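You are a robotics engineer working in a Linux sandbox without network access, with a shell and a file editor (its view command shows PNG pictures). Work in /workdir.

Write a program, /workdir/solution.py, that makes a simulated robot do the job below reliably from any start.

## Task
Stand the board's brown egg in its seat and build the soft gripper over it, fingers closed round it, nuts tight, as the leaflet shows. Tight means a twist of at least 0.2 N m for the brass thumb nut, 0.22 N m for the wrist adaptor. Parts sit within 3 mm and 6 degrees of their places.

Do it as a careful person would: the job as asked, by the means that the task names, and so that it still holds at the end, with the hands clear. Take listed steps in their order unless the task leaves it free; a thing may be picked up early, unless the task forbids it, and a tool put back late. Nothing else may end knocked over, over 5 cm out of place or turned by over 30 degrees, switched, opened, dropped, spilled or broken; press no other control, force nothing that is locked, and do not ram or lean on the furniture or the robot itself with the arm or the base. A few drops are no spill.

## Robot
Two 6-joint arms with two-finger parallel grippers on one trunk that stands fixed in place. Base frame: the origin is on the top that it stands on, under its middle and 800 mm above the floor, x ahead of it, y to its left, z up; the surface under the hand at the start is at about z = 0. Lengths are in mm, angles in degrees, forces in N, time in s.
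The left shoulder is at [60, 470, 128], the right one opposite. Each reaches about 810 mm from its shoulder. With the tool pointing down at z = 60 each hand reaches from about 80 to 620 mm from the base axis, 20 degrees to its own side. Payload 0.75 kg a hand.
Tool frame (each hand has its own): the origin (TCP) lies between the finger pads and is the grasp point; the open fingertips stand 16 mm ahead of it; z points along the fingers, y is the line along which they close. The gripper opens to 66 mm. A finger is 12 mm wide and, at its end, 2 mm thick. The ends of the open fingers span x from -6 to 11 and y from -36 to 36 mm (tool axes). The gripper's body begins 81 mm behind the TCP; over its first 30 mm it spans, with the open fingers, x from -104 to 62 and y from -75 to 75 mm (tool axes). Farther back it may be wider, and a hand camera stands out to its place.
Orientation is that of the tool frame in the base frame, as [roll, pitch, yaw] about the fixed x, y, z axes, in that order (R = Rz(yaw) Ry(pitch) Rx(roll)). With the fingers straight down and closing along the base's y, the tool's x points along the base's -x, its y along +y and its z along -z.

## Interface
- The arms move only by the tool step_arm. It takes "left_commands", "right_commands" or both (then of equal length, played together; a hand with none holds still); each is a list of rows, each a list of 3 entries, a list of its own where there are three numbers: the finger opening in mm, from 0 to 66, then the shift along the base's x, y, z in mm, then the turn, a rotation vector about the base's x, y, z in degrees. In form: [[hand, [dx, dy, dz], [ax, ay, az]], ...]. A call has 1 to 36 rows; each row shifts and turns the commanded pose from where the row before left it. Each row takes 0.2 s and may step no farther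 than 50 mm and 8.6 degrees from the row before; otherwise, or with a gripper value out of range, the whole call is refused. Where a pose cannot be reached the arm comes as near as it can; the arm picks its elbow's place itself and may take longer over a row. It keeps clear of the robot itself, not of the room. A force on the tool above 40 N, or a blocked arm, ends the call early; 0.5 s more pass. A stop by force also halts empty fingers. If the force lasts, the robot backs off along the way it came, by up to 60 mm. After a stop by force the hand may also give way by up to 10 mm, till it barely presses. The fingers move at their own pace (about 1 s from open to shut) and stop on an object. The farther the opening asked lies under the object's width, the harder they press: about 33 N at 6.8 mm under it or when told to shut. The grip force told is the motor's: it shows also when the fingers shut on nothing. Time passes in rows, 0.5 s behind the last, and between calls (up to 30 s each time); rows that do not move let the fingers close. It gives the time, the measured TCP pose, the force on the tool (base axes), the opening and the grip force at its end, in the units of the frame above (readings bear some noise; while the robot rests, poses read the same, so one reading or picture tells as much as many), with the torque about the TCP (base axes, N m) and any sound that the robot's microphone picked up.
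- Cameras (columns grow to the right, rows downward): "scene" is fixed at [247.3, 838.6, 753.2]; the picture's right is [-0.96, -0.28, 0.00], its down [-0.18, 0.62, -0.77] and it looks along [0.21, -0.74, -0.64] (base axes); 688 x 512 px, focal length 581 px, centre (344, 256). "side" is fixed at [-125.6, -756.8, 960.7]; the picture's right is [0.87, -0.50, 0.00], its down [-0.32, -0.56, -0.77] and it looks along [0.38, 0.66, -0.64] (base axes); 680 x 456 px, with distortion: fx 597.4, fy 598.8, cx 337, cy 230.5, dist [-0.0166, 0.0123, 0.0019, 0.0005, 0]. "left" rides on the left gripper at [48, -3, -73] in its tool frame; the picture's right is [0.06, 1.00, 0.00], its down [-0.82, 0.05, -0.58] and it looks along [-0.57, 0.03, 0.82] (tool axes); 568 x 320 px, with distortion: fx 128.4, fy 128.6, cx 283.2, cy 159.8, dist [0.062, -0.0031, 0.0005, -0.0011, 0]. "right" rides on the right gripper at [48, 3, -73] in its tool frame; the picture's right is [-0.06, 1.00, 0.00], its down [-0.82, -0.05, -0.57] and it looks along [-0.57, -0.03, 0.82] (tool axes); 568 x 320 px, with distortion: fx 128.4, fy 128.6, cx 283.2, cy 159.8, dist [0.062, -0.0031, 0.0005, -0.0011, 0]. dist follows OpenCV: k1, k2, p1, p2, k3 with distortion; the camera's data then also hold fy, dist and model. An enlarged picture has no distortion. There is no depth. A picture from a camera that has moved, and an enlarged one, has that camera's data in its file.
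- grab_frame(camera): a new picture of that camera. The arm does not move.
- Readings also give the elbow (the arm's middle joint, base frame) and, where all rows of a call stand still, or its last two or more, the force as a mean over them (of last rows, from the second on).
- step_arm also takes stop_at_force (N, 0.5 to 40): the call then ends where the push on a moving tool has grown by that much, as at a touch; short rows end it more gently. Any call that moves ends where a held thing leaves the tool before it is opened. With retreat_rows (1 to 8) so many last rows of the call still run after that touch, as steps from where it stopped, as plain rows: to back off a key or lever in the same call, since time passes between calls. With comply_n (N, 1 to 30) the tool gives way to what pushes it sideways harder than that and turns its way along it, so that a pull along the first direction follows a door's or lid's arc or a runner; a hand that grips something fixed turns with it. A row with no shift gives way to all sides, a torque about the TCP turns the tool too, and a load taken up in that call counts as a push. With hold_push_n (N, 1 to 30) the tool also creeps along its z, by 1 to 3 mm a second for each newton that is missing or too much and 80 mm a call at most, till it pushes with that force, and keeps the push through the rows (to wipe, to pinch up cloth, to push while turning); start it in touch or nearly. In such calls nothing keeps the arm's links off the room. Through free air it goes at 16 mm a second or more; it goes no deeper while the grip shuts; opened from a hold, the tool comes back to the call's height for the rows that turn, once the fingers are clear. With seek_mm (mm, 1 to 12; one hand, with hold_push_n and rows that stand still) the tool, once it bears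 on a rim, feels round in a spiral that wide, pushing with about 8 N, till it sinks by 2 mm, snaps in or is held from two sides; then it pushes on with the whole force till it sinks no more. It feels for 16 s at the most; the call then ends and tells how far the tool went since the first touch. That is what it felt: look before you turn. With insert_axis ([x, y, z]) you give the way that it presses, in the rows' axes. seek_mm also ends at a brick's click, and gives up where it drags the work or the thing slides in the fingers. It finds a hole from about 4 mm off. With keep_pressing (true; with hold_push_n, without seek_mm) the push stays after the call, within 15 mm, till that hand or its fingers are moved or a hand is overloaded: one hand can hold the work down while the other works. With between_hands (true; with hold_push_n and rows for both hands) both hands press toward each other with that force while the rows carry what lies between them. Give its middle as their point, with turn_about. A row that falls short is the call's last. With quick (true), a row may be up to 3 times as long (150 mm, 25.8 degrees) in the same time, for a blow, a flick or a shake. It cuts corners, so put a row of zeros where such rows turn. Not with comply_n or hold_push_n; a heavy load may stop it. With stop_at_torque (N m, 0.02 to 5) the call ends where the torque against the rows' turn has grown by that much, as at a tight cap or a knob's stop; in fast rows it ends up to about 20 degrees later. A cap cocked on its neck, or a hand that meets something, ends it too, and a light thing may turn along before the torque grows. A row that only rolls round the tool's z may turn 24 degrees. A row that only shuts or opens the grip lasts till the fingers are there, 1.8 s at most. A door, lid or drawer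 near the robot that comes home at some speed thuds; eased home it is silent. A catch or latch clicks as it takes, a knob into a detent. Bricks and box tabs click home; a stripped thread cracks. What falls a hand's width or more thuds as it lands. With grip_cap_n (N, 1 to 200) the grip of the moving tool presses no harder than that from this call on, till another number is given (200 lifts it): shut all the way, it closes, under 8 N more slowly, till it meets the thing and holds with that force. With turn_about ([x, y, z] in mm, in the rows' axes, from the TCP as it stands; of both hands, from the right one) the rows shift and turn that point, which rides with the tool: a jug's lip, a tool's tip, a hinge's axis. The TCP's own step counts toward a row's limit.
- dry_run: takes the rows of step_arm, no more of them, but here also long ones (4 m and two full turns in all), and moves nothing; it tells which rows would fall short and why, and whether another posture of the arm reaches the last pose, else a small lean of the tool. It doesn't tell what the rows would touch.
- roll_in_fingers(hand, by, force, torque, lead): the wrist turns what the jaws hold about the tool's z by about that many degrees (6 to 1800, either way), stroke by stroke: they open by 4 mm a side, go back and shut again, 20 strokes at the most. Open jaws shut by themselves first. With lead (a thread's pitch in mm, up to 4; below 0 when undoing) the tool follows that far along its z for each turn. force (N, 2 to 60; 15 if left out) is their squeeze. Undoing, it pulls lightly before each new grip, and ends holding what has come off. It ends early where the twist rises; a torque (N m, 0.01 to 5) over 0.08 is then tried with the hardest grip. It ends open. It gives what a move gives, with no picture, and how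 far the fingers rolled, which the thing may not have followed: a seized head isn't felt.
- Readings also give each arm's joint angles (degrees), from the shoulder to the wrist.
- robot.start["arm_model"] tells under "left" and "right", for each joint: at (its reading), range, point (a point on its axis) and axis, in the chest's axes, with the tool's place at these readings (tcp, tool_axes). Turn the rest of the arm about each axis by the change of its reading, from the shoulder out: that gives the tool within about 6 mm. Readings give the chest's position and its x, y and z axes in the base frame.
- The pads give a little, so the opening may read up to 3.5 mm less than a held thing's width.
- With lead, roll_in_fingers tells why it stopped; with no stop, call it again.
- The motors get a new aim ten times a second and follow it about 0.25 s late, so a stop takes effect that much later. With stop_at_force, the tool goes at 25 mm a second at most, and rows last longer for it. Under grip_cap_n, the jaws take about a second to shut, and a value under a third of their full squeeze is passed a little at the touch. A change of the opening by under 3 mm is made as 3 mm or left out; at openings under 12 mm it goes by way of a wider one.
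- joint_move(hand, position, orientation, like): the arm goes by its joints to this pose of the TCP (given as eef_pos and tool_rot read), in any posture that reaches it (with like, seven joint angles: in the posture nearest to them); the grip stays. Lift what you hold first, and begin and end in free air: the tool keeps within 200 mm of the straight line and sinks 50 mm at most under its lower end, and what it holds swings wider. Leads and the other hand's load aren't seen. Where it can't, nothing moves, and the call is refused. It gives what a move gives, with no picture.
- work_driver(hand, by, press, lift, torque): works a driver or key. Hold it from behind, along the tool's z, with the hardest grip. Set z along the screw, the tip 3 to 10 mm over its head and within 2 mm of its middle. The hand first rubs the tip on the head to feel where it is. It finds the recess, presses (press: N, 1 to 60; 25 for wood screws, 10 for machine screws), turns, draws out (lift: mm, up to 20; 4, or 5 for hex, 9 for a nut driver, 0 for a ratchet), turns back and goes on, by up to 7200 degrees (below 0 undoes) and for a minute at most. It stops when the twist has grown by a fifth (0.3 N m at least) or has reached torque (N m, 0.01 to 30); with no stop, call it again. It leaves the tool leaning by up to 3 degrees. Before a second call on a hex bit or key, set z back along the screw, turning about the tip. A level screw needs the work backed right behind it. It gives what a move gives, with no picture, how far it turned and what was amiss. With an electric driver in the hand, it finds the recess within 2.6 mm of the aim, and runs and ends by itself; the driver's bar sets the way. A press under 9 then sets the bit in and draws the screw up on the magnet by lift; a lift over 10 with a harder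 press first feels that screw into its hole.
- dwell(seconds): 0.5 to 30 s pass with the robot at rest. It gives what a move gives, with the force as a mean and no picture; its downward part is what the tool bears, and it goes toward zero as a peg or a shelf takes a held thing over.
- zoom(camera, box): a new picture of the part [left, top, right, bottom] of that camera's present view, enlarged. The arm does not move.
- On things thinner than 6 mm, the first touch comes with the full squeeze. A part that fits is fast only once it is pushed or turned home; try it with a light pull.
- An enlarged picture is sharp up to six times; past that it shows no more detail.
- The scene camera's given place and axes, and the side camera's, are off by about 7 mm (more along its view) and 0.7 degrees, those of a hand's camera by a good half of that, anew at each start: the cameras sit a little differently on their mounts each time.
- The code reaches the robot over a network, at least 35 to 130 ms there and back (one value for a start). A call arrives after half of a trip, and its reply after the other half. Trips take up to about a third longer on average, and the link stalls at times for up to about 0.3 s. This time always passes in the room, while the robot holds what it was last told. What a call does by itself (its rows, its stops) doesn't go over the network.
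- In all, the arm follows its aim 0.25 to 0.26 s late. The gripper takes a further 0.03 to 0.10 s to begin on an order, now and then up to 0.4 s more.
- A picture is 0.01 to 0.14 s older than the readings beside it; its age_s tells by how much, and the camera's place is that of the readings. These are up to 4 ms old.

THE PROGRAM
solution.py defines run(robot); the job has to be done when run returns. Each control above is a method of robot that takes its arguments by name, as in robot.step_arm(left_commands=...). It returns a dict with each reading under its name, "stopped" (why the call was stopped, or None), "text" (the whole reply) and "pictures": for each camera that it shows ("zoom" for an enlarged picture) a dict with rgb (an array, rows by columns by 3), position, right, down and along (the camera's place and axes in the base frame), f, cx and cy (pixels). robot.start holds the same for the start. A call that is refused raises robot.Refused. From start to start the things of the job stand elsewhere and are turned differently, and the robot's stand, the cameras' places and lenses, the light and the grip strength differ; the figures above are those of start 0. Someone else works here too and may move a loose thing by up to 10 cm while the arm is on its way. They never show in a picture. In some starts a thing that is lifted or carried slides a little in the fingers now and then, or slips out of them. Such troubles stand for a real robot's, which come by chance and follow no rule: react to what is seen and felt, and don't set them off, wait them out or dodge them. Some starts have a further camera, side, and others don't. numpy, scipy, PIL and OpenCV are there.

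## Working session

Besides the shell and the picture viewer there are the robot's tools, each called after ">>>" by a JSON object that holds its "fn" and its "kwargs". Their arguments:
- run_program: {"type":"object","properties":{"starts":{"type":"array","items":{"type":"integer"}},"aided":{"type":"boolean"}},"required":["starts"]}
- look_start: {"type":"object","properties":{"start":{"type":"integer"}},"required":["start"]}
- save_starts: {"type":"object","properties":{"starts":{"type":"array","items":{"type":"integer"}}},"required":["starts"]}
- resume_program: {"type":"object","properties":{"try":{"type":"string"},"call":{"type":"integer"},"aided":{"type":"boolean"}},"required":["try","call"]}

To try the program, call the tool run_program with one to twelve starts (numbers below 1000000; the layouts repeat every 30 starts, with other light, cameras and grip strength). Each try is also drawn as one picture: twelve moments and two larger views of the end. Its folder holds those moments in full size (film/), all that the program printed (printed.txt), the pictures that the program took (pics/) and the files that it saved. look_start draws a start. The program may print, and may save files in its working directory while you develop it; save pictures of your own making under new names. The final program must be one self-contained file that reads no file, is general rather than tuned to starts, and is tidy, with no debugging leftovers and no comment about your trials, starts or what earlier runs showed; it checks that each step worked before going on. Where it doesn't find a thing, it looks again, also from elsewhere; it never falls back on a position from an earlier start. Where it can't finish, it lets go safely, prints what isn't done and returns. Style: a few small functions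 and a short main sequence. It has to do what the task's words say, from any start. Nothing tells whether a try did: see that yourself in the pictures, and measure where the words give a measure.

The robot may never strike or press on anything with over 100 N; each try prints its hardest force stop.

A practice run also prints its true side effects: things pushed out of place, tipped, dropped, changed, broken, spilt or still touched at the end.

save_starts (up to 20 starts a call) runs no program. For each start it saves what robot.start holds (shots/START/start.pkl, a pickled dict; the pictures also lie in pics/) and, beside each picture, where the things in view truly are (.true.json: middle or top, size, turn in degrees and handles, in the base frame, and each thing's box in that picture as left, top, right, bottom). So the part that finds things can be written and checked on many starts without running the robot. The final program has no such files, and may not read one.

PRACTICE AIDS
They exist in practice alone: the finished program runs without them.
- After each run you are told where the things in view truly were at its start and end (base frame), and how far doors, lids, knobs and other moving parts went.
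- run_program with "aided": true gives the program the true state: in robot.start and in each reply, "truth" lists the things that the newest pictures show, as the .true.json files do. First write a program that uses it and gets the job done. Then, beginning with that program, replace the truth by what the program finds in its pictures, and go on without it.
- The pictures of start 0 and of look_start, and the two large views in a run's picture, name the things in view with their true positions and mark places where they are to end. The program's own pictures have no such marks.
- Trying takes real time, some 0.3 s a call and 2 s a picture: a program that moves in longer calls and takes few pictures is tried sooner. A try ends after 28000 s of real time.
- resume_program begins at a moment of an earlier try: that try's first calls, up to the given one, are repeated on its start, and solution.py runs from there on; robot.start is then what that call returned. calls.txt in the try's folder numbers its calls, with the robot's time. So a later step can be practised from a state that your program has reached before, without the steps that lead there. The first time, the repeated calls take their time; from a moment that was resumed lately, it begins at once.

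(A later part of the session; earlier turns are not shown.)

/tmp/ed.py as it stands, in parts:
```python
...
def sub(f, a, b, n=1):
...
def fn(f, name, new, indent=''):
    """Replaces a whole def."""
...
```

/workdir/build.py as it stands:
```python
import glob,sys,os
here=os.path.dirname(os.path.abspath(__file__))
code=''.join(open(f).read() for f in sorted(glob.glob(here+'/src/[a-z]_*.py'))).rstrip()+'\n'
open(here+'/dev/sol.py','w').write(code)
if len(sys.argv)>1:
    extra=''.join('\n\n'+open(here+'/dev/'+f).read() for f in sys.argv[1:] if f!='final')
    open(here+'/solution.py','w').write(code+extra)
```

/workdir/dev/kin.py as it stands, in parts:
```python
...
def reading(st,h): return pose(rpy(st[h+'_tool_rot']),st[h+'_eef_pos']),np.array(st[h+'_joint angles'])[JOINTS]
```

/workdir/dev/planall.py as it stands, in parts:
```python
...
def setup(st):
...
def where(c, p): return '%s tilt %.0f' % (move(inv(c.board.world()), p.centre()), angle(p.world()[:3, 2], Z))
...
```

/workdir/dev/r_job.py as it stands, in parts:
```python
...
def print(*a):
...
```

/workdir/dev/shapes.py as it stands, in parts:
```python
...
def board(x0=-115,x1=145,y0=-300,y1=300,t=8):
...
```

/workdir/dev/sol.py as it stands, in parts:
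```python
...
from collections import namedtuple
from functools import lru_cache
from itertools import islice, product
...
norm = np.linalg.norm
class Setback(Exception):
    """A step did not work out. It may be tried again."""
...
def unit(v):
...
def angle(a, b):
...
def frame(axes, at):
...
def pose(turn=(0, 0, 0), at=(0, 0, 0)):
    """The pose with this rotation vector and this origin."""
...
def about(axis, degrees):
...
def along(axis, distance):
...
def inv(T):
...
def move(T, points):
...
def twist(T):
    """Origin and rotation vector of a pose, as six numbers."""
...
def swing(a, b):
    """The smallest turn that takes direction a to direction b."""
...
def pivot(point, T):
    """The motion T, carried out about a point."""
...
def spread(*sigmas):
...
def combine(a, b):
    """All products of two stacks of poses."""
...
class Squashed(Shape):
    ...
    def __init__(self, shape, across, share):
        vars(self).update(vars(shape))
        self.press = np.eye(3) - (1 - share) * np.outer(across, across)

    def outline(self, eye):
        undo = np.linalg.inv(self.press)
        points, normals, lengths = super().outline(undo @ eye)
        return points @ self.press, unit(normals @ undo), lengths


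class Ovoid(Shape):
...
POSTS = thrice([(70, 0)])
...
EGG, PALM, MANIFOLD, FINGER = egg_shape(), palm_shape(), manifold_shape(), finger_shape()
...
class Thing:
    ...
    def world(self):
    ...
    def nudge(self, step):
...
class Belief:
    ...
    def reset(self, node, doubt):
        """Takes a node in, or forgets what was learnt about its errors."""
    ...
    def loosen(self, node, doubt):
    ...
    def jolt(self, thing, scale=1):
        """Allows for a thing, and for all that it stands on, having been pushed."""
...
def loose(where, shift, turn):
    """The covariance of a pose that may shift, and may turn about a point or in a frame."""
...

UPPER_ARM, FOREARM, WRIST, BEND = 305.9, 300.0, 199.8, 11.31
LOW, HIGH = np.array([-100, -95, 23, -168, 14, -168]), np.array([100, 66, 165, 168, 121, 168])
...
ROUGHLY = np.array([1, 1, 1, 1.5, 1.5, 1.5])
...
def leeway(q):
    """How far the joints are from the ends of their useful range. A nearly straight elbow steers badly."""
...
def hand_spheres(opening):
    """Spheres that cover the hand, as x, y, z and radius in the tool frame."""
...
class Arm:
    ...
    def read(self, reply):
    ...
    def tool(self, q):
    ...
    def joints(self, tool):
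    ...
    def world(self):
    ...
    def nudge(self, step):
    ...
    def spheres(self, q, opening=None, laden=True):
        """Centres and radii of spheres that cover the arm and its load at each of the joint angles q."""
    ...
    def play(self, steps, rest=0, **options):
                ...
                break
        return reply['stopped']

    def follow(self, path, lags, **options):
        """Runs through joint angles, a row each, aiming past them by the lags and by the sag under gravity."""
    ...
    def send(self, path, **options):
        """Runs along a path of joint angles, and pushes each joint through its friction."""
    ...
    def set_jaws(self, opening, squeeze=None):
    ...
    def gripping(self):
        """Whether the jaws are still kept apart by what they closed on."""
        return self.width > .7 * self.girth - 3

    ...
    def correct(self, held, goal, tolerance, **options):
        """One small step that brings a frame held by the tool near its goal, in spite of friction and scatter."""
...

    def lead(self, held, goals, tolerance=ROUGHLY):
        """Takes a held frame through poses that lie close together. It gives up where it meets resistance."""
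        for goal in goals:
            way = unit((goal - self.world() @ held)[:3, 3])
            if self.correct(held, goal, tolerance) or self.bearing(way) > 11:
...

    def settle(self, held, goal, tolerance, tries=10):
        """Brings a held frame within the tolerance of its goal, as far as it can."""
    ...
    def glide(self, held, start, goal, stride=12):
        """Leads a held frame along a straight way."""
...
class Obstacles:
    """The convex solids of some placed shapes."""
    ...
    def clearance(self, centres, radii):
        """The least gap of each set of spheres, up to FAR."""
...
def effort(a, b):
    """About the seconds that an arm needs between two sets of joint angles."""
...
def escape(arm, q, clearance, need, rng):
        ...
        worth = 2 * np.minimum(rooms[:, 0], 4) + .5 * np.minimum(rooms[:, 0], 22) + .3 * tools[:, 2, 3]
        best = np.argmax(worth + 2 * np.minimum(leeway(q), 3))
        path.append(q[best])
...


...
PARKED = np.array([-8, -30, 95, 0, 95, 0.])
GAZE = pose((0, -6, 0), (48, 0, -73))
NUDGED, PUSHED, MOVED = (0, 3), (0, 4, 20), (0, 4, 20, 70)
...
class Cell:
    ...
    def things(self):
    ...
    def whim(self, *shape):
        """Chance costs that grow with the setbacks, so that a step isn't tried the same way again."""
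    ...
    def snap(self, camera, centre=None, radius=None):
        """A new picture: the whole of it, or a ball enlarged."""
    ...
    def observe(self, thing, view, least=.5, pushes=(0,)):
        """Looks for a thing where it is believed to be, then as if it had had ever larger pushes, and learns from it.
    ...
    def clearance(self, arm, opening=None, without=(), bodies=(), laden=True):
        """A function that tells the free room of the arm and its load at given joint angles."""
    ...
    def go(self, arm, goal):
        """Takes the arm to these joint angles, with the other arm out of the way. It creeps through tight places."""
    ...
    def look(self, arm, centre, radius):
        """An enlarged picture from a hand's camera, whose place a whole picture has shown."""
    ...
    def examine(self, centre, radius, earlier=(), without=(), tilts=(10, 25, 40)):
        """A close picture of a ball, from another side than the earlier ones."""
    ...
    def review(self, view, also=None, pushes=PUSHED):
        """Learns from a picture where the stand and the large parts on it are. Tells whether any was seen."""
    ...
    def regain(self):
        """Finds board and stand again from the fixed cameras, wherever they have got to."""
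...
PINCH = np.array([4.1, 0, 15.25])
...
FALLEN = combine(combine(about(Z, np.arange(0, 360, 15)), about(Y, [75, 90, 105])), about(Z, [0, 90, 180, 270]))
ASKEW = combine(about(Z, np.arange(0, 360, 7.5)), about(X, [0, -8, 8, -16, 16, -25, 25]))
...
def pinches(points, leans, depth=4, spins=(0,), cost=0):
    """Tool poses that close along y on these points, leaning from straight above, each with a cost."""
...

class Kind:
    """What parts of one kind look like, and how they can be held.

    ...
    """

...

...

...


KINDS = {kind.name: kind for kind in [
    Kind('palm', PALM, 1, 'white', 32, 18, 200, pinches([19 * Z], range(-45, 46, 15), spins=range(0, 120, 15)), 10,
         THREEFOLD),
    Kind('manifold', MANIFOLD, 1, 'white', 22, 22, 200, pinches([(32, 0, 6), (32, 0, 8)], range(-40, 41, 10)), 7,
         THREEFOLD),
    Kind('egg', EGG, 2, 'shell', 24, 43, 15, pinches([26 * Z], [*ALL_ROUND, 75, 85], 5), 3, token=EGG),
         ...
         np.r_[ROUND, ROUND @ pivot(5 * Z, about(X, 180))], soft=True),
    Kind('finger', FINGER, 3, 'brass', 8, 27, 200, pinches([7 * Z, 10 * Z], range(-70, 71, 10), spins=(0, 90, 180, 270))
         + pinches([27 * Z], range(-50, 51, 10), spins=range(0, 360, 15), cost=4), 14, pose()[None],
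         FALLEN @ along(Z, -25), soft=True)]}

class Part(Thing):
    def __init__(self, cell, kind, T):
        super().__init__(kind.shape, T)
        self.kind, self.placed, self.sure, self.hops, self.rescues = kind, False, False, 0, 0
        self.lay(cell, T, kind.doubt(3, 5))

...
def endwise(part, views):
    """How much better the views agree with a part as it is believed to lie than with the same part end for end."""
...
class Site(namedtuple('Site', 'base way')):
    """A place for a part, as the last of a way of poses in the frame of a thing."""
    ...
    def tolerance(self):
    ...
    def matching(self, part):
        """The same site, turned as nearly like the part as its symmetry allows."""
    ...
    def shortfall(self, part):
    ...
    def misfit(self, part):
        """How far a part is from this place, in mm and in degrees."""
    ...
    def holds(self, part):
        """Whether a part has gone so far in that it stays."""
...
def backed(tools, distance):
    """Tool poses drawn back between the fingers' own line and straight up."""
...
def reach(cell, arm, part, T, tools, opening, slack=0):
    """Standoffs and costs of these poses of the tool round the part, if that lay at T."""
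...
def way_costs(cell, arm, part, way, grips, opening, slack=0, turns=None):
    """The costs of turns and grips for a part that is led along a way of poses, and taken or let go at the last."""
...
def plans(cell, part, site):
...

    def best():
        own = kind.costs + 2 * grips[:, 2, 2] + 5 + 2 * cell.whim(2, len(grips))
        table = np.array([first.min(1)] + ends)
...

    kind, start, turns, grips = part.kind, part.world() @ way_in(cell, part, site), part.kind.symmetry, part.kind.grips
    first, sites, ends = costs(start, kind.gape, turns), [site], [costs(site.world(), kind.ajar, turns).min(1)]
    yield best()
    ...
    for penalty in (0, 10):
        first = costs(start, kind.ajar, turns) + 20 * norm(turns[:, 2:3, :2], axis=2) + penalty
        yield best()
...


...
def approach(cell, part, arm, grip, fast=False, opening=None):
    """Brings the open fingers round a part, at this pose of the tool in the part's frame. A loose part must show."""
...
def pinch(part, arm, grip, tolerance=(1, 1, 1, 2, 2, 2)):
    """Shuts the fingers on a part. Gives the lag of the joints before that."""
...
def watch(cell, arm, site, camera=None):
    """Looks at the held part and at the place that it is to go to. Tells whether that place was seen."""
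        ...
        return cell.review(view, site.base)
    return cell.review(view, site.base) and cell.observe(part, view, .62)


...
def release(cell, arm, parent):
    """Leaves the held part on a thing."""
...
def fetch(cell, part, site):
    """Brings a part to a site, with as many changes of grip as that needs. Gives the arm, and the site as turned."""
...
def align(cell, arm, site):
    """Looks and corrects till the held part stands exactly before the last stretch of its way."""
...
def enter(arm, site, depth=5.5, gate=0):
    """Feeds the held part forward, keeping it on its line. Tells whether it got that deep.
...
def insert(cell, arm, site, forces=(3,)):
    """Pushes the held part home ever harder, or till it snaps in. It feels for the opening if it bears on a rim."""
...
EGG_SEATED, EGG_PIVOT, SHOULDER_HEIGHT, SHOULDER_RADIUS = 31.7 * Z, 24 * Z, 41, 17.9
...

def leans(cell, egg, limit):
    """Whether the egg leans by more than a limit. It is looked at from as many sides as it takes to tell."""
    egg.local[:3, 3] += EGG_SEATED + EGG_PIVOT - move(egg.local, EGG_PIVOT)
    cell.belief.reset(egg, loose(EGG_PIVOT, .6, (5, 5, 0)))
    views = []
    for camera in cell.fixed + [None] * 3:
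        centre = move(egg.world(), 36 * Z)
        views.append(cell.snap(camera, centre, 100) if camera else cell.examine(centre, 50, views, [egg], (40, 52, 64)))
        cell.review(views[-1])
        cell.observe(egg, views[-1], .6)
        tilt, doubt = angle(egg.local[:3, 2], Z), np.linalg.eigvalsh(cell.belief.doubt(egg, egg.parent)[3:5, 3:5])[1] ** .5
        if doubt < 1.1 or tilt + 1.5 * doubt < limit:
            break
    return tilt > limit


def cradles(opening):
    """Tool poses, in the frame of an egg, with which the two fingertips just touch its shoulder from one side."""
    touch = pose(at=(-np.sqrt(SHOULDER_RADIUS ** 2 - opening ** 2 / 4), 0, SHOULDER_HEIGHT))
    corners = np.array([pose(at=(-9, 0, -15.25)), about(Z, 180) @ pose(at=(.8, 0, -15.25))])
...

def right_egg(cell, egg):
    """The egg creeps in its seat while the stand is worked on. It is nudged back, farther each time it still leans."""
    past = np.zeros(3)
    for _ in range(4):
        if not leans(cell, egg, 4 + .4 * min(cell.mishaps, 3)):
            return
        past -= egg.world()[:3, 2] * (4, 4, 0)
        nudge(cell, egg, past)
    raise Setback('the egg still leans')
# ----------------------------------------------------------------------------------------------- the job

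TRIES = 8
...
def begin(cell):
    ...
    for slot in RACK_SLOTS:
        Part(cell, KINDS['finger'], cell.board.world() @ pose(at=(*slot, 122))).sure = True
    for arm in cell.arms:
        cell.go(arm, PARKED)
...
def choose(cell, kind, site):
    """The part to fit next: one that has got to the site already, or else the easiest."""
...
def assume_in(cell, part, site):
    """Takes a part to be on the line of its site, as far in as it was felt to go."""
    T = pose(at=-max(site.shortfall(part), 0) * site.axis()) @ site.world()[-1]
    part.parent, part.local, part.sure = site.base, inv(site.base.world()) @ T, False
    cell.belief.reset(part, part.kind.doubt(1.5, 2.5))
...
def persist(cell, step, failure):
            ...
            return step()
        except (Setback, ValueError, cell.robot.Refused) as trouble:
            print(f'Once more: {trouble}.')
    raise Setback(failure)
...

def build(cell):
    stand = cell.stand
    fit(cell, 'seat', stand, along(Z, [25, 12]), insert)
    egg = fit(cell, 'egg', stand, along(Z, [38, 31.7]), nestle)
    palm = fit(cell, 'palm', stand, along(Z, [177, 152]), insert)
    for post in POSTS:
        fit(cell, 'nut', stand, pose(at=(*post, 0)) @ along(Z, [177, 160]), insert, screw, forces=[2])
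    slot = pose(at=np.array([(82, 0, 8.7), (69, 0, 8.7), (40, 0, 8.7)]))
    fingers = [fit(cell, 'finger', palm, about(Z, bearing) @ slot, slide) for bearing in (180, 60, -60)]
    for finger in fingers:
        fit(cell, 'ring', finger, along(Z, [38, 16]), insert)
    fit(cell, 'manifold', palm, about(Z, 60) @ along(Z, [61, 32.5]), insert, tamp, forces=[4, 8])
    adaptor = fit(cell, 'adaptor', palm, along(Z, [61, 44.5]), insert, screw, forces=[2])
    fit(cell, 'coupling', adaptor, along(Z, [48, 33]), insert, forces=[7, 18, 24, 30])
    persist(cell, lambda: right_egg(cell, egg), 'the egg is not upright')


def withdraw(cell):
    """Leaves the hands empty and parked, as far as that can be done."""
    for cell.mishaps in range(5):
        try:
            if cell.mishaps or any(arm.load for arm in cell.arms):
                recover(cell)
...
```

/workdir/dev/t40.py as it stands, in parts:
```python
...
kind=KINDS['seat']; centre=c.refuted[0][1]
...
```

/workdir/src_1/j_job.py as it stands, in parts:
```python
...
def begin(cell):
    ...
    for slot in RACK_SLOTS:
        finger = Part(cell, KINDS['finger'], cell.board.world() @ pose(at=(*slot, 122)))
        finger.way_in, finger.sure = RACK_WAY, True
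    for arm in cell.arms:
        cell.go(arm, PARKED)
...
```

```bash
cd /workdir; cat > /tmp/e1.py <<'EOF'
exec(open('/tmp/ed.py').read())
# shapes
sub('b_shapes', '''        self.press = np.eye(3) - (1 - share) * np.outer(across, across)

''', '''        self.press = np.eye(3) - (1 - share) * np.outer(across, across)

    def vagueness(self, eye):
        """Its size is not well known, and so its distance is not."""
        sight = pose(at=self.middle) @ swing(Z, eye - self.middle)
        return loose(self.middle, .15, max(12 / self.radius, .6)) + loose(sight, (0, 0, 5), 0)

''')
# arm
sub('e_arm', 'UPPER_ARM, FOREARM, WRIST, BEND = 305.9, 300.0, 199.8, 11.31', 'UPPER_ARM, FOREARM, WRIST, BEND, STRETCHED = 305.9, 300.0, 199.8, 11.31, 603.7')
sub('e_arm', '''                break
        return reply['stopped']
''', '''                break
        if reply[self.name + '_joint angles'][3] < BEND:
            self.bend_elbow(reply[self.name + '_tool_rot'])
        return reply['stopped']

    def bend_elbow(self, orientation):
        """Brings back an elbow that has passed through straight. Rows would leave it on the wrong side."""
        position = self.reading[:3, 3] + 5 * Z + 4 * unit(self.shoulder[:3, 3] - move(self.reading, -WRIST * Z))
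        self.read(self.robot.joint_move(hand=self.name, position=position.tolist(), orientation=list(orientation),
                                        like=np.insert(self.q, 2, 0).tolist()))
''')
sub('e_arm', '''    def lead(self, held, goals, tolerance=ROUGHLY):
        """Takes a held frame through poses that lie close together. It gives up where it meets resistance."""
        for goal in goals:
''', '''    def reachable(self, tool):
        """This pose of the tool, leaned about the fingertips if the elbow would be all but straight in it."""
        wrist = move(tool, -WRIST * Z) - self.shoulder[:3, 3] - self.errors[:3]
        axis = np.cross(tool[:3, 2], unit(wrist))
        lean = np.degrees(max(norm(wrist) - STRETCHED, 0) / (WRIST + 15) / (axis @ axis + .01))
        return pivot(move(tool, 15 * Z), pose(lean * axis)) @ tool

    def lead(self, held, goals, tolerance=ROUGHLY):
        """Takes a held frame through poses that lie close together. It gives up where it meets resistance."""
        for goal in goals:
            goal = self.reachable(goal @ inv(held)) @ held
''')
sub('e_arm', 'return self.width > .7 * self.girth - 3', 'return bool(self.width > .7 * self.girth - 3)')
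sub('f_space', 'best = np.argmax(worth + 2 * np.minimum(leeway(q), 3))', 'best = np.argmax(worth + 2 * np.minimum(leeway(q), 3) + 3 * np.minimum(q[:, 2] - 22, 0))')
# parts
sub('h_parts', '''class Kind:
''', '''def finger_pinches():
    """A finger is best held by its head, so that the hand's camera sees that from the side. The barb may do."""
    (tools, costs), = pinches([7 * Z, 10 * Z], range(-70, 71, 10), spins=(0, 90, 180, 270))
    costs = costs + (3 - angle((tools @ GAZE)[:, :3, 3], Z) / 15).clip(0)
    return [(tools, costs)] + pinches([27 * Z], range(-50, 51, 10), spins=range(0, 360, 15), cost=12)


class Kind:
''')
sub('h_parts', '''    Kind('finger', FINGER, 3, 'brass', 8, 27, 200, pinches([7 * Z, 10 * Z], range(-70, 71, 10), spins=(0, 90, 180, 270))
         + pinches([27 * Z], range(-50, 51, 10), spins=range(0, 360, 15), cost=4), 14, pose()[None],
         FALLEN @ along(Z, -25), soft=True)]}''', '''    Kind('finger', FINGER, 3, 'brass', 8, 27, 200, finger_pinches(), 14, pose()[None], FALLEN @ along(Z, -25),
         soft=True)]}''')
sub('h_parts', 'self.kind, self.placed, self.sure, self.hops, self.rescues = kind, False, False, 0, 0', 'self.kind, self.site, self.sure, self.hops, self.rescues = kind, None, False, 0, 0\n        self.placed = False')
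# handling
sub('i_handling', '''    def best():
        own =''', '''    def taking(opening):
        """A part that is in its site already is set right there, in the grip in which it is taken."""
        staying = costs(site.matching(part).world(), kind.ajar, turns) if site.holds(part) else 0
        return np.maximum(costs(start, opening, turns), staying)

    def best():
        own =''')
sub('i_handling', 'first, sites, ends = costs(start, kind.gape, turns), [site]', 'first, sites, ends = taking(kind.gape), [site]')
sub('i_handling', 'first = costs(start, kind.ajar, turns) + 20', 'first = taking(kind.ajar) + 20')
sub('i_handling', 'return cell.review(view, site.base) and cell.observe(part, view, .62)', 'return cell.review(view, site.base) and cell.observe(part, view, .62, (0, .7))')
fn('i_handling', 'slide', '''
def drive(cell, arm, site):
    """Drives a finger along its slot till it is home or stalls. The stand gives way, so only the pictures tell."""
    part, left, stalls = arm.load, site.shortfall(arm.load), 0
    while stalls < 2 and left > 1:
        for stride in np.linspace(0, min(left + 1, 8), 3)[1:]:
            arm.correct(part.local, site.world()[-1] @ along(X, left - stride), site.tolerance())
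        cell.belief.jolt(site.base, 3)
        for camera in cell.fixed + [None]:
            watch(cell, arm, site, camera)
        before, left = left, site.shortfall(part)
        stalls += before - left < stride / 3


def slide(cell, arm, site):
    """Slides a finger into its slot. If it catches, it is tried a little higher and lower."""
    part = arm.load
    for height in (0, .9, -.9, 0, 1.8, -1.8, 2.7):
        line, entered = Site(site.base, site.way @ along(Z, height)), site.holds(part)
        if not entered:
            mouth = Site(site.base, line.way @ along(X, -3.7 * part.local[1, 0] ** 2))
            align(cell, arm, mouth)
            entered = enter(arm, mouth, 7, 4)
        if entered:
            drive(cell, arm, line)
            if site.shortfall(part) < 2.5 and site.holds(part):
                return
        arm.glide(part.local, part.world(), site.world()[-2], 5)
        cell.belief.jolt(site.base, 3)
    raise Setback('the finger does not go into its slot')


def poke(cell, finger):
    """Pushes a fitted finger to the end of its slot with the tips of the nearly shut hand, if a hand gets at it."""
    touches = combine(combine(about(Z, range(-50, 51, 25)), about(Y, range(-150, -89, 15))), about(Z, [0, 90, 180, 270]))
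    touches = touches @ pose(at=-PINCH)
    touches = pose(at=(10.7, 0, 8) - np.outer(move(touches, hand_spheres(4)[:, :3])[..., 0].min(1), X)) @ touches
    ready, home = along(X, 5) @ touches, finger.site.world()[-1]
    costs = np.array([reach(cell, arm, finger, finger.world(), finger.world() @ ready, 4)[1] for arm in cell.arms])
    side, k = divmod(np.argmin(costs + 2 * touches[:, 0, 2] + cell.whim(len(touches))), len(touches))
    if np.isinf(costs.min()):
        return
    arm = cell.arms[side]
    back = approach(cell, finger, arm, ready[k], True, 4)
    start, goal = finger.world() @ along(X, 5), finger.site.world()[-1] @ along(X, -1.5)
    arm.glide(inv(touches[k]), start, goal, 2)
    arm.settle(inv(touches[k]), goal, np.array([.7, 2, 2, 3, 3, 3]), 2)
    finger.local = finger.site.way[-1]
    cell.belief.jolt(finger.parent, 2)
    arm.glide(inv(touches[k]), goal, start, 4)
    arm.glide(pose(), arm.world(), backed(arm.world(), back), 15)
''')
sub('i_handling', "ready, home = along(X, 5) @ touches, finger.site.world()[-1]", "ready = along(X, 5) @ touches")
fn('i_handling', 'regrip', '''
def keep_track(cell, arm, part):
    """Sees where the stand has got to with a threaded part on it. How that part is turned does not matter."""
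    view, before = cell.snap(arm.camera, part.centre(), 50), part.world()
    if not (cell.review(view) or cell.regain()):
        raise Setback('the stand has moved')
    part.local = part.local @ about(Z, twist(inv(part.world()) @ before)[5])
    cell.observe(part, view, .55)


def regrip(cell, arm, part, grips):
    """Opens the fingers, turns them back well above what lies under the part, and shuts them on it again."""
    astray = arm.moored * norm(move(inv(part.world()) @ arm.world(), PINCH)[:2])
    arm.set_jaws(part.kind.gape)
    if astray > 4.5:
        cell.belief.jolt(part.parent, astray)
        keep_track(cell, arm, part)
    way = grips[:effort(arm.q, arm.joints(part.world() @ grips)).argmin() + 1:2][::-1]
    lifts = np.minimum(3.5 * np.arange(len(way))[::-1], 7)
    arm.send(arm.joints(part.world() @ along(Z, lifts) @ way), rest=1, quick=True)
    keep_track(cell, arm, part)
    arm.lag, arm.moored, part.sure = pinch(part, arm, grips[0], (1.3, 1.3, 2, 3, 3, 5)), True, True
''')
fn('i_handling', 'leans', '''
def leans(cell, egg, limit):
    """Whether the egg leans by more than a limit. It is looked at from as many sides as it takes to tell."""
    egg.local[:3, 3] += EGG_SEATED + EGG_PIVOT - move(egg.local, EGG_PIVOT)
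    cell.belief.reset(egg, loose(EGG_PIVOT, .6, (5, 5, 0)))
    views, seen = [], []
    for camera in cell.fixed + [None] * 3:
        centre = move(egg.world(), 36 * Z)
        views.append(cell.snap(camera, centre, 100) if camera else cell.examine(centre, 50, views, [egg], (40, 52, 64)))
        cell.review(views[-1])
        if cell.observe(egg, views[-1], .6):
            seen.append(views[-1])
        tilt = angle(egg.local[:3, 2], Z)
        doubt = np.linalg.eigvalsh(cell.belief.doubt(egg, egg.parent)[3:5, 3:5])[1] ** .5
        if len(seen) > 1 and (doubt < 1.1 or tilt + 1.5 * doubt < limit):
            break
    egg.sure = len(seen) > 1 and bool(endwise(egg, seen) > -5)
    return tilt > limit
''')
sub('i_handling', '''12)



def right_egg''', '''12)


def right_egg''')
fn('i_handling', 'right_egg', '''
def right_egg(cell, egg):
    """Should the egg lean between the gripper's fingers, it is nudged back, farther each time it still leans."""
    past = np.zeros(3)
    for _ in range(4):
        if not leans(cell, egg, 5.2 + .2 * min(cell.mishaps, 3)):
            return
        past -= egg.world()[:3, 2] * (8, 8, 0)
        nudge(cell, egg, past)
    raise Setback('the egg still leans')
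''')
# job
sub('j_job', '''        Part(cell, KINDS['finger'], cell.board.world() @ pose(at=(*slot, 122))).sure = True
''', '''        finger = Part(cell, KINDS['finger'], cell.board.world() @ pose(at=(*slot, 122)))
        cell.belief.reset(finger, finger.kind.doubt((3, 3, .3), 5)).sure = True
''')
fn('j_job', 'inspect', '''
def close_views(cell, part, count):
    """Close pictures of a fitted part: from where the working hand stands, and then from ever other sides."""
    arm, views = max(cell.arms, key=lambda arm: effort(arm.q, PARKED)), []
    for _ in range(count):
        centre, radius = part.centre(), part.kind.size + 25
        views.append(cell.examine(centre, radius, views, [part]) if views else cell.look(arm, centre, radius))
        cell.review(views[-1], part.parent)
        yield views[-1]


def sits_right(cell, part):
    """Whether a part sits in its place, as seen from several sides if need be."""
    if part.shape is EGG:
        return not leans(cell, part, 3.5 + cell.mishaps / 2) and part.sure
    seen = []
    for k, view in enumerate(close_views(cell, part, 4)):
        if cell.observe(part, view, .57, NUDGED):
            seen.append(view)
            allowed = (1.2, 3) if k == 0 else (2, 4.5) if cell.mishaps < 2 else (2.7, 5.5)
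            if np.less(part.site.misfit(part), allowed).all() and endwise(part, seen) > 5:
                return True
    part.sure = len(seen) > 1 and bool(endwise(part, seen) > 5)
    return False


def keep_home(cell, fingers):
    """Work on the barbs may drag a finger outward. Then it is pushed back to the end of its slot."""
    for finger in fingers:
        for _ in range(2):
            cell.belief.loosen(finger, spread(2, .3, .3, .5, .5, 1))
            for view in close_views(cell, finger, 3):
                if cell.observe(finger, view, .57) and cell.belief.doubt(finger, finger.parent)[0, 0] < .3:
                    break
            if finger.site.shortfall(finger) < 1.3 + cell.mishaps / 2:
                break
            poke(cell, finger)
''')
sub('j_job', "part.parent, part.local, part.sure = site.base, inv(site.base.world()) @ T, False", "part.parent, part.local, part.site, part.sure = site.base, inv(site.base.world()) @ T, site, False")
sub('j_job', '''        except (Setback, ValueError, cell.robot.Refused) as trouble:
            print(f'Once more''', '''        except Exception as trouble:
            print(f'Once more''')
sub('j_job', '''        except (Setback, ValueError, cell.robot.Refused) as trouble:
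            print(f'Not parked''', '''        except Exception as trouble:
            print(f'Not parked''')
fn('j_job', 'fit', '''
def fit(cell, name, base, way, skill, finish=None, prepare=None):
    """Fits one part and checks it. Some parts are set on by the skill, and finished after letting go."""
    def attempt():
        if prepare:
            prepare()
        part = choose(cell, KINDS[name], site)
        if not (finish and site.holds(part)):
            arm, turned_site = fetch(cell, part, site)
            skill(cell, arm, turned_site)
            release(cell, arm, base)
        assume_in(cell, part, site)
        if finish:
            finish(cell, part, site)
        if not sits_right(cell, part):
            raise Setback(f'the {name} does not sit right')
        part.placed = True
        return part

    site = cell.site = Site(base, way)
    return persist(cell, attempt, f'the {name} is not fitted')
''')
fn('j_job', 'build', '''
def build(cell):
    stand, gently = cell.stand, partial(insert, forces=[2])
    seat_egg = partial(fit, cell, 'egg', stand, along(Z, [38, 31.7]), nestle)
    fit(cell, 'seat', stand, along(Z, [25, 12]), insert)
    egg = seat_egg()
    palm = fit(cell, 'palm', stand, along(Z, [177, 152]), insert)
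    for post in POSTS:
        fit(cell, 'nut', stand, pose(at=(*post, 0)) @ along(Z, [177, 160]), gently, screw)
    egg.placed = persist(cell, lambda: sits_right(cell, egg), 'the egg is not to be seen')
    if not egg.placed:  # it creeps in its seat while the nuts are turned
        egg = seat_egg()
    slot = pose(at=np.array([(82, 0, 8.7), (69, 0, 8.7), (40, 0, 8.7)]))
    fingers = [fit(cell, 'finger', palm, about(Z, bearing) @ slot, slide) for bearing in (60, -60, 180)]
    for finger in fingers:
        fit(cell, 'ring', finger, along(Z, [38, 16]), insert)
    fit(cell, 'manifold', palm, about(Z, 60) @ along(Z, [61, 32.5]), partial(insert, forces=[4, 8]), tamp,
        lambda: keep_home(cell, fingers))
    adaptor = fit(cell, 'adaptor', palm, along(Z, [61, 44.5]), gently, screw)
    fit(cell, 'coupling', adaptor, along(Z, [48, 33]), partial(insert, forces=[7, 18, 24, 30]))
    persist(cell, lambda: right_egg(cell, egg), 'the egg is not upright')
''')
sub('a_geometry', 'from functools import lru_cache', 'from functools import lru_cache, partial')
EOF
python3 /tmp/e1.py && python3 build.py && grep -h "misfit .* doubt" runs/050*/log.txt | head -0; for f in runs/050_start1{33,37,43}; do grep -A40 "^FIT finger" $f/log.txt | grep -c misfit; done; grep -h -B1 "^inspect finger" runs/050*/log.txt | grep -v "^--" | head -5;  grep -h -B3 "^inspect finger" runs/050*/log.txt | grep "misfit.*doubt" | cut -c1-150
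```

```text
0
0
0
    TRUTH inspect seat [-2, 1, 49] y-35 t0; egg [0, 3, 83] y41 t13; palm [11, 1, 203] y-91 t0; finger [-39, 1, 146] y179 t0; nut [68, 1, 190] y172 t0; nut [-37, 62, 190] y164 t0; nut [-37, -59, 190] y-45 t0
inspect finger calls 961-966 t 1216 cpu 1.2 
    TRUTH inspect seat [-2, -1, 49] y-35 t0; egg [-1, 1, 83] y41 t13; palm [11, -1, 203] y-90 t0; finger [-39, -1, 146] y180 t0; finger [16, 31, 146] y60 t0; nut [68, -1, 190] y172 t0; nut [-37, 60, 190] y164 t0; nut [-37, -62, 190] y-45 t0
inspect finger calls 1040-1051 t 1286 cpu 2.8 
    TRUTH inspect seat [-16, -15, 49] y-35 t0; egg [-15, -14, 83] y41 t13; palm [-4, -15, 203] y-90 t0; finger [-53, -16, 146] y179 t0; finger [2, 16, 146] y59 t0; finger [2, -48, 146] y-61 t0; nut [54, -16, 190] y172 t0; nut [-51, 45, 190] y164 t0; nut [-51, -76, 190] y-45 t0; stand [374, 246, 110] y-90 t0
    misfit 1.3 mm 0.8 deg [-0.2  1.  -0.8  0.7 -0.2  0.4] doubt [0.1 0.2 0.3 0.3 0.3 0.3] stand [-1.4 -0.8 -0. ] board [361.3 246.2  -0.3]
    misfit 1.3 mm 2.5 deg [-0.3 -0.3 -1.1 -0.1 -2.5  0.1] doubt [0.5 0.3 0.7 0.3 0.2 0.3] stand [-1.7  1.5  0.1] board [361.5 245.8  -0.1]
    misfit 1.0 mm 1.6 deg [ 0.7 -0.1 -0.8 -0.2 -1.  -1.2] doubt [0.2 0.2 1.  0.4 0.3 0.3] stand [-1.3 -1.1 -0. ] board [361.  247.3  -0.1]
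    misfit 0.8 mm 1.3 deg [ 0.6  0.2 -0.7 -0.  -0.9  0.9] doubt [0.1 0.2 0.2 0.3 0.2 0.2] stand [-12.4   7.7 -10.9] board [311.3  39.4  -0.6]
    misfit 4.8 mm 2.3 deg [-3.6 -0.9  3.1  0.5  0.5  2.2] doubt [0.6 0.2 0.8 0.2 0.3 0.3] stand [-13.   -2.  -15.2] board [306.2  38.7  -0.5]
    misfit 1.2 mm 1.2 deg [ 0.3  0.7 -0.9  0.  -1.1 -0.4] doubt [0.1 0.2 0.2 0.3 0.2 0.3] stand [-12.5  -2.  -15.4] board [305.2  38.2  -0.5]
    misfit 1.1 mm 2.3 deg [ 0.   0.2  1.   2.2 -0.9 -0.2] doubt [0.2 0.2 1.1 0.5 0.5 0.3] stand [-13.1  -2.2 -15.3] board [306.8  38.6  -0.5]
    misfit 1.1 mm 2.0 deg [ 0.2  0.3 -1.1  2.   0.  -0.1] doubt [0.2 0.4 1.1 0.5 0.5 0.4] stand [ 4.5 -0.7 -1.6] board [367.8  45.7   0.2]
    misfit 0.0 mm 0.0 deg [ 0.  0. -0. -0. -0. -0.] doubt [1.5 1.5 1.5 2.5 2.5 2.5] stand [-0.2  0.5  1.2] board [366.1  41.4   0.1]
    misfit 0.1 mm 0.0 deg [ 0.1  0.  -0.   0.   0.   0. ] doubt [1.5 1.5 1.5 2.5 2.5 2.5] stand [ 1.8 -2.9 -0.7] board [365.1  37.7   0.2]
    misfit 0.7 mm 2.0 deg [-0.8 -0.1  0.4 -1.4  1.2  0.7] doubt [0.2 0.2 1.1 0.5 0.3 0.4] stand [ 3.8 -2.  -0.7] board [370.5 -45.6   0.4]
    misfit 1.1 mm 3.9 deg [-0.4  0.7  0.8  3.1 -2.3  0.5] doubt [0.4 0.3 0.9 0.4 0.3 0.3] stand [2.7 0.5 0.2] board [369.3 -48.8   0.2]
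    misfit 0.8 mm 0.7 deg [ 0.7  0.4 -0.3  0.2  0.1 -0.6] doubt [0.2 0.2 0.9 0.3 0.4 0.4] stand [0.6 1.1 0.7] board [308.8   1.2   0.9]
    misfit 1.3 mm 0.9 deg [-0.8  0.4 -1.1  0.1  0.7 -0.5] doubt [0.2 0.2 0.2 0.3 0.3 0.3] stand [0.1 1.3 0.5] board [307.2  -1.8   0.9]
    misfit 2.0 mm 2.0 deg [ 2.1 -0.8 -0.2 -1.6 -1.2 -0.4] doubt [0.1 0.1 0.2 0.2 0.2 0.2] stand [0.5 1.  0.4] board [307.6  -2.5   1.1]
    misfit 1.0 mm 1.7 deg [-0.  -0.1 -1.  -1.4 -0.6 -0.8] doubt [0.2 0.6 0.5 0.5 0.3 0.4] stand [0.4 0.6 0.5] board [307.9  -2.1   1.2]
    misfit 1.0 mm 0.4 deg [ 0.1  0.8  0.6 -0.2 -0.3 -0.2] doubt [0.2 0.2 1.1 0.4 0.4 0.4] stand [ 1.9 -2.3 -0.7] board [366.9 -44.1  -0.1]
    misfit 1.3 mm 1.8 deg [-0.9  0.2 -1.1  0.9  1.1  1. ] doubt [0.2 0.2 0.3 0.3 0.3 0.3] stand [ 1.8 -0.5 -0.8] board [365.7 -47.1  -0.2]
    misfit 0.7 mm 0.4 deg [-0.3 -0.6 -0.3 -0.  -0.3  0.2] doubt [0.2 0.2 1.  0.3 0.4 0.3] stand [ 1.6 -0.3 -0.7] board [366.4 -47.3  -0.2]
    misfit 0.9 mm 1.7 deg [-0.2  1.  -0.4  1.4 -0.7  0.6] doubt [0.1 0.1 0.3 0.3 0.2 0.3] stand [ 1.8 -0.3 -0.6] board [365.7 -50.2  -0.1]
    misfit 1.6 mm 1.4 deg [-1.3  0.9 -0.9  0.7  1.2 -0.4] doubt [0.2 0.2 0.2 0.3 0.3 0.3] stand [ 1.9 -0.3 -0.4] board [365.6 -51.   -0.1]
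    misfit 0.8 mm 0.8 deg [-0.1 -0.3 -0.8 -0.4 -0.7 -0. ] doubt [0.2 0.2 1.  0.3 0.3 0.3] stand [-0.2  0.8 -1.4] board [364.9 -48.   -0.2]
    misfit 1.9 mm 0.7 deg [-0.5  0.6 -1.8 -0.2  0.   0.7] doubt [0.1 0.2 0.2 0.2 0.2 0.2] stand [-2.6  1.2  3.1] board [363.4  47.1   0.2]
    misfit 1.1 mm 3.5 deg [ 1.  -0.   0.4 -2.4  0.2 -2.5] doubt [1.6 1.7 1.1 0.5 0.4 1.2] stand [-3.1  1.   3. ] board [364.1  47.5   0.2]
    misfit 1.1 mm 0.3 deg [-0.3 -0.7 -0.8 -0.2 -0.1  0.2] doubt [0.2 0.2 1.  0.3 0.4 0.4] stand [-4.2  1.8  2.5] board [360.1  49.6  -0.1]
    misfit 1.1 mm 1.0 deg [-0.5 -0.2  1.  -0.9  0.1  0.2] doubt [0.2 0.2 1.  0.3 0.4 0.3] stand [ 2.3 -0.9 -0.4] board [316.8  43.1   0.2]
```

```bash
cd /workdir/dev; export OMP_NUM_THREADS=1; cat > early.py <<'EOF'
from planall import *
for st in map(int, sys.argv[1:]):
    c = setup(st)
    for p in c.parts:
        b = move(inv(c.board.world()), p.centre())
        if p.kind.name != 'finger' and b[0] > 126 and b[1] < -30:
            k = p.kind; out = []
            for name, turns, op in (('sym', k.symmetry, k.gape), ('ajar', k.symmetry, k.ajar), ('askew', pivot(k.waist * Z, ASKEW), k.ajar)):
                for arm in c.arms:
                    w = way_costs(c, arm, p, p.world()[None], k.grips, op, 0, turns)
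                    i, j = np.unravel_index(w.argmin(), w.shape); T = p.world() @ turns[i] @ k.grips[j]
                    if np.isfinite(w.min()): out.append('%s %s %.1f n%d lean %.0f q3 %.0f' % (name, arm.name, w.min(), np.isfinite(w).sum(), angle(T[:3, 2], -Z), arm.joints(T)[2]))
            print(st, c.board.world()[:2, 3], k.name, where(c, p), out, flush=True)
EOF
python3 early.py $(seq 0 29)
```

```text
0 [360. 100.] ring [ 158. -256.   -2.] tilt 90 ['askew right 2.8 n14 lean 60 q3 54']
1 [360.   0.] ring [ 142. -144.    5.] tilt 0 ['askew right 13.0 n2 lean 31 q3 35']
2 [360. -50.] ring [ 154. -136.    0.] tilt 41 ['sym right 2.4 n6 lean 33 q3 45', 'ajar right 2.3 n18 lean 33 q3 45', 'askew right 2.1 n115 lean 33 q3 53']
3 [310.   0.] ring [ 141. -166.    5.] tilt 0 ['sym right 2.1 n30 lean 40 q3 52', 'ajar right 1.9 n30 lean 30 q3 58', 'askew right 1.9 n271 lean 40 q3 59']
4 [360.   0.] ring [154. -86.  -1.] tilt 33 []
6 [360.  50.] ring [ 142. -213.    5.] tilt 0 ['sym right 12.4 n6 lean 40 q3 43', 'ajar right 3.0 n10 lean 40 q3 43', 'askew right 2.2 n72 lean 50 q3 50']
7 [360. 100.] ring [ 132. -104.    5.] tilt 0 ['sym left 2.7 n26 lean 60 q3 54', 'ajar left 2.7 n26 lean 60 q3 54', 'askew left 2.3 n72 lean 31 q3 49']
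8 [310.  50.] ring [ 154. -188.   -4.] tilt 0 ['sym right 12.5 n4 lean 20 q3 39', 'ajar right 3.5 n13 lean 20 q3 49', 'askew right 2.4 n35 lean 21 q3 51']
8 [310.  50.] nut [141. -90.   7.] tilt 0 ['sym left 2.0 n27 lean 60 q3 46', 'ajar left 2.4 n27 lean 60 q3 46', 'askew left 2.2 n372 lean 60 q3 58']
11 [360.  50.] ring [ 131. -297.    5.] tilt 0 ['sym right 1.4 n106 lean 30 q3 101', 'ajar right 1.5 n114 lean 30 q3 101', 'askew right 1.5 n1060 lean 40 q3 108']
11 [360.  50.] nut [127. -53.   7.] tilt 0 ['sym left 1.8 n18 lean 60 q3 53', 'ajar left 2.2 n18 lean 60 q3 53', 'askew left 2.1 n143 lean 60 q3 64', 'askew right 5.0 n13 lean 19 q3 39']
12 [360.  50.] ring [135. -94.   5.] tilt 0 ['sym left 12.7 n2 lean 30 q3 37', 'ajar left 12.7 n2 lean 30 q3 37', 'askew left 3.8 n12 lean 31 q3 39']
13 [360. 250.] ring [ 130. -314.  -12.] tilt 68 ['sym right 2.7 n5 lean 31 q3 85', 'ajar right 3.0 n5 lean 37 q3 88', 'askew right 2.5 n39 lean 23 q3 75']
14 [360.  50.] ring [127. -64.   5.] tilt 0 ['sym left 2.5 n3 lean 50 q3 52', 'sym right 12.7 n1 lean 60 q3 88', 'ajar left 2.5 n3 lean 50 q3 52', 'ajar right 12.7 n1 lean 60 q3 88', 'askew left 2.5 n31 lean 50 q3 52', 'askew right 4.8 n5 lean 25 q3 45']
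15 [360.  50.] ring [ 154. -129.   -2.] tilt 22 []
15 [360.  50.] nut [155. -74.   2.] tilt 48 ['sym left 12.4 n3 lean 35 q3 36', 'ajar left 3.0 n4 lean 59 q3 53', 'askew left 2.9 n50 lean 59 q3 52']
16 [310.  50.] ring [ 153. -145.    0.] tilt 41 ['ajar right 2.6 n21 lean 41 q3 56', 'askew right 2.1 n171 lean 33 q3 56']
17 [360.   0.] adaptor [141. -48.  16.] tilt 0 ['sym left 1.9 n5 lean 60 q3 58', 'sym right 3.7 n3 lean 20 q3 47', 'ajar left 1.9 n5 lean 60 q3 58', 'ajar right 3.7 n3 lean 20 q3 47', 'askew left 1.9 n55 lean 60 q3 58', 'askew right 3.7 n20 lean 20 q3 47']
19 [360. -50.] ring [142. -43.   5.] tilt 0 ['sym right 2.3 n79 lean 10 q3 45', 'ajar right 2.3 n79 lean 10 q3 45', 'askew left 2.5 n3 lean 54 q3 43', 'askew right 2.1 n186 lean 8 q3 55']
22 [360. -50.] ring [ 138. -216.    5.] tilt 0 ['sym right 3.3 n16 lean 30 q3 52', 'ajar right 2.9 n20 lean 30 q3 55', 'askew right 2.3 n128 lean 31 q3 50']
22 [360. -50.] ring [ 158. -254.   -2.] tilt 90 ['sym right 2.3 n10 lean 15 q3 59', 'ajar right 2.3 n10 lean 15 q3 59', 'askew right 1.8 n27 lean 24 q3 57']
23 [360. -50.] ring [ 133. -320.  -13.] tilt 180 ['sym right 1.3 n79 lean 30 q3 106', 'ajar right 1.5 n117 lean 20 q3 103', 'askew right 1.6 n819 lean 21 q3 108']
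23 [360. -50.] adaptor [158. -52.  13.] tilt 21 ['sym left 2.3 n2 lean 60 q3 40', 'sym right 2.0 n7 lean 11 q3 53', 'ajar left 2.5 n1 lean 60 q3 40', 'ajar right 2.0 n7 lean 11 q3 53', 'askew left 2.5 n7 lean 60 q3 40', 'askew right 2.0 n106 lean 11 q3 53']
24 [360.  50.] ring [ 136. -241.    5.] tilt 0 ['askew right 3.5 n2 lean 25 q3 54']
26 [360. -50.] ring [ 153. -257.   -2.] tilt 90 ['sym right 12.2 n10 lean 30 q3 41', 'ajar right 12.2 n10 lean 30 q3 41', 'askew right 2.2 n11 lean 22 q3 51']
26 [360. -50.] ring [138. -54.   5.] tilt 0 ['sym left 3.8 n1 lean 60 q3 48', 'sym right 2.5 n56 lean 0 q3 44', 'ajar left 3.5 n1 lean 60 q3 48', 'ajar right 2.5 n56 lean 0 q3 44', 'askew left 3.5 n2 lean 60 q3 48', 'askew right 2.4 n112 lean 0 q3 45']
27 [310.  50.] ring [ 157. -250.   -2.] tilt 90 ['sym right 3.7 n14 lean 15 q3 60', 'ajar right 3.7 n14 lean 15 q3 60', 'askew right 1.8 n36 lean 24 q3 60']
28 [310.  50.] ring [ 139. -113.    5.] tilt 0 ['sym left 2.7 n6 lean 50 q3 37', 'ajar left 3.0 n6 lean 60 q3 42', 'askew left 2.3 n83 lean 54 q3 55']
29 [310.  50.] adaptor [ 160. -287.   13.] tilt 17 ['sym right 1.3 n122 lean 25 q3 90', 'ajar right 1.4 n128 lean 57 q3 114', 'askew right 1.4 n1309 lean 57 q3 114']
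```

```bash
cd /workdir/dev; export OMP_NUM_THREADS=1; cat > brute.py <<'EOF'
from planall import *
from eggfin import final
R = frame(Rotation.random(60000, random_state=0).as_matrix(), np.zeros(3)); R = R[R[:, 2, 2] < -.1]
for st in map(int, sys.argv[1:]):
  for stage in ('start', 'late'):
    c = setup(st)
    if stage == 'late':
        for n, p in enumerate(c.parts[:3]): p.parent, p.local = c.stand, about(Z, 60 + 120 * n) @ pose(at=(40, 0, 160.7))
        for p in c.parts[3:]:
            if p.kind.name == 'palm': p.parent, p.local = c.stand, along(Z, 152)
        c.parts[:] = [p for p in c.parts if p.kind.name not in ('nut', 'seat', 'egg')]
    for p in c.parts:
        b = move(inv(c.board.world()), p.centre())
        if p.kind.name == 'ring' and b[0] > 126 and b[1] < -30:
          for arm in c.arms:
            for op, up in ((21, 0), (21, 3), (2, 4)):
                T = pose(at=p.centre() + up * Z) @ R @ pose(at=1.5 * Z - PINCH)
                q = arm.joints(T); ok = (np.minimum(q - LOW + (0, 0, 1, 0, 0, 0), HIGH - q).min(-1) > 0); T, q = T[ok], q[ok]
                room = c.clearance(arm, op, [p])(q) if len(q) else np.zeros(0); ok = room > 0; T, q, room = T[ok], q[ok], room[ok]
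                if not len(q): continue
                cen, rad = arm.spheres(q, op); keep = np.r_[hand_spheres(round(op))[:, 2] < -20, [True] * 6]
                hi = Obstacles([(t.shape, t.world()) for t in c.things() if t is not p]).clearance(cen[:, keep], rad[keep])
                k = np.argmax(np.minimum(hi, q[:, 2] - 22))
                print(st, stage, where(c, p), arm.name, 'op', op, 'up', up, 'n', len(q), 'best: hi %.1f room %.1f q3 %.0f lean %.0f' % (hi[k], room[k], q[k, 2], angle(T[k, :3, 2], -Z)), 'z', (T[k, :3, 2] * 100), 'y', T[k, :3, 1] * 100, 'skew %.0f' % (90 - angle(T[k, :3, 1], p.world()[:3, 2])), flush=True)
EOF
sed -n 1,12p eggfin.py; python3 brute.py 4 15 2>&1 | tail -30
```

```text
from planall import *
import sol
def final(st, upto=99):
    c = setup(st); n=[0]
    def fit(cell, name, base, way, *a, **k):
        parts = [p for p in c.parts if p.kind.name == name and not p.placed]
        n[0]+=1
        if n[0]>upto: return base
        if name=='egg': parts=[e for e in parts if norm((inv(c.board.world())@e.world())[:2,3]-SPARE_EGG)>35]
        if not parts: return base
        p = parts[0]; p.parent, p.local, p.placed = base, way[-1], True
        return p
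4 start [154. -86.  -1.] tilt 33 left op 21 up 3 n 28 best: hi 9.4 room 0.9 q3 35 lean 47 z [ 12. -72. -69.] y [ 84.  45. -32.] skew 15
4 start [154. -86.  -1.] tilt 33 left op 2 up 4 n 126 best: hi 12.5 room 2.9 q3 35 lean 42 z [ 20. -64. -74.] y [  3.  76. -65.] skew -20
4 start [154. -86.  -1.] tilt 33 right op 21 up 0 n 3 best: hi 2.1 room 2.1 q3 30 lean 4 z [   1.    6. -100.] y [-18.  98.   6.] skew 12
4 start [154. -86.  -1.] tilt 33 right op 21 up 3 n 4 best: hi 2.1 room 2.1 q3 30 lean 4 z [   1.    6. -100.] y [-18.  98.   6.] skew 12
4 start [154. -86.  -1.] tilt 33 right op 2 up 4 n 31 best: hi 4.5 room 2.6 q3 42 lean 23 z [ 32. -22. -92.] y [90. 39. 21.] skew 45
4 late [154. -86.  -1.] tilt 33 left op 21 up 3 n 25 best: hi 9.4 room 0.9 q3 35 lean 47 z [ 12. -72. -69.] y [ 84.  45. -32.] skew 15
4 late [154. -86.  -1.] tilt 33 left op 2 up 4 n 114 best: hi 12.1 room 2.9 q3 35 lean 42 z [ 20. -64. -74.] y [  3.  76. -65.] skew -20
4 late [154. -86.  -1.] tilt 33 right op 21 up 0 n 4 best: hi 2.3 room 0.7 q3 27 lean 21 z [-22.  29. -93.] y [-22. -94. -24.] skew -33
4 late [154. -86.  -1.] tilt 33 right op 21 up 3 n 12 best: hi 3.0 room 1.7 q3 26 lean 21 z [-22.  29. -93.] y [-22. -94. -24.] skew -33
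4 late [154. -86.  -1.] tilt 33 right op 2 up 4 n 48 best: hi 4.0 room 4.0 q3 27 lean 11 z [ 15. -12. -98.] y [-98. -17. -13.] skew -38
15 start [ 154. -129.   -2.] tilt 22 left op 2 up 4 n 30 best: hi 2.4 room 2.0 q3 29 lean 45 z [  7. -71. -71.] y [ 86.  40. -32.] skew -2
15 start [ 154. -129.   -2.] tilt 22 right op 21 up 3 n 1 best: hi 1.3 room 0.1 q3 31 lean 35 z [-29.  50. -82.] y [-51.  64.  57.] skew 16
15 start [ 154. -129.   -2.] tilt 22 right op 2 up 4 n 4 best: hi 1.6 room 1.6 q3 31 lean 35 z [-29.  50. -82.] y [-51.  64.  57.] skew 16
15 late [ 154. -129.   -2.] tilt 22 left op 2 up 4 n 132 best: hi 7.1 room 2.0 q3 37 lean 49 z [  6. -76. -65.] y [-12.  64. -76.] skew -54
15 late [ 154. -129.   -2.] tilt 22 right op 21 up 3 n 2 best: hi 1.3 room 0.1 q3 31 lean 35 z [-29.  50. -82.] y [-51.  64.  57.] skew 16
15 late [ 154. -129.   -2.] tilt 22 right op 2 up 4 n 14 best: hi 3.3 room 3.3 q3 33 lean 40 z [-34.  54. -77.] y [-45. -81. -38.] skew -25
```

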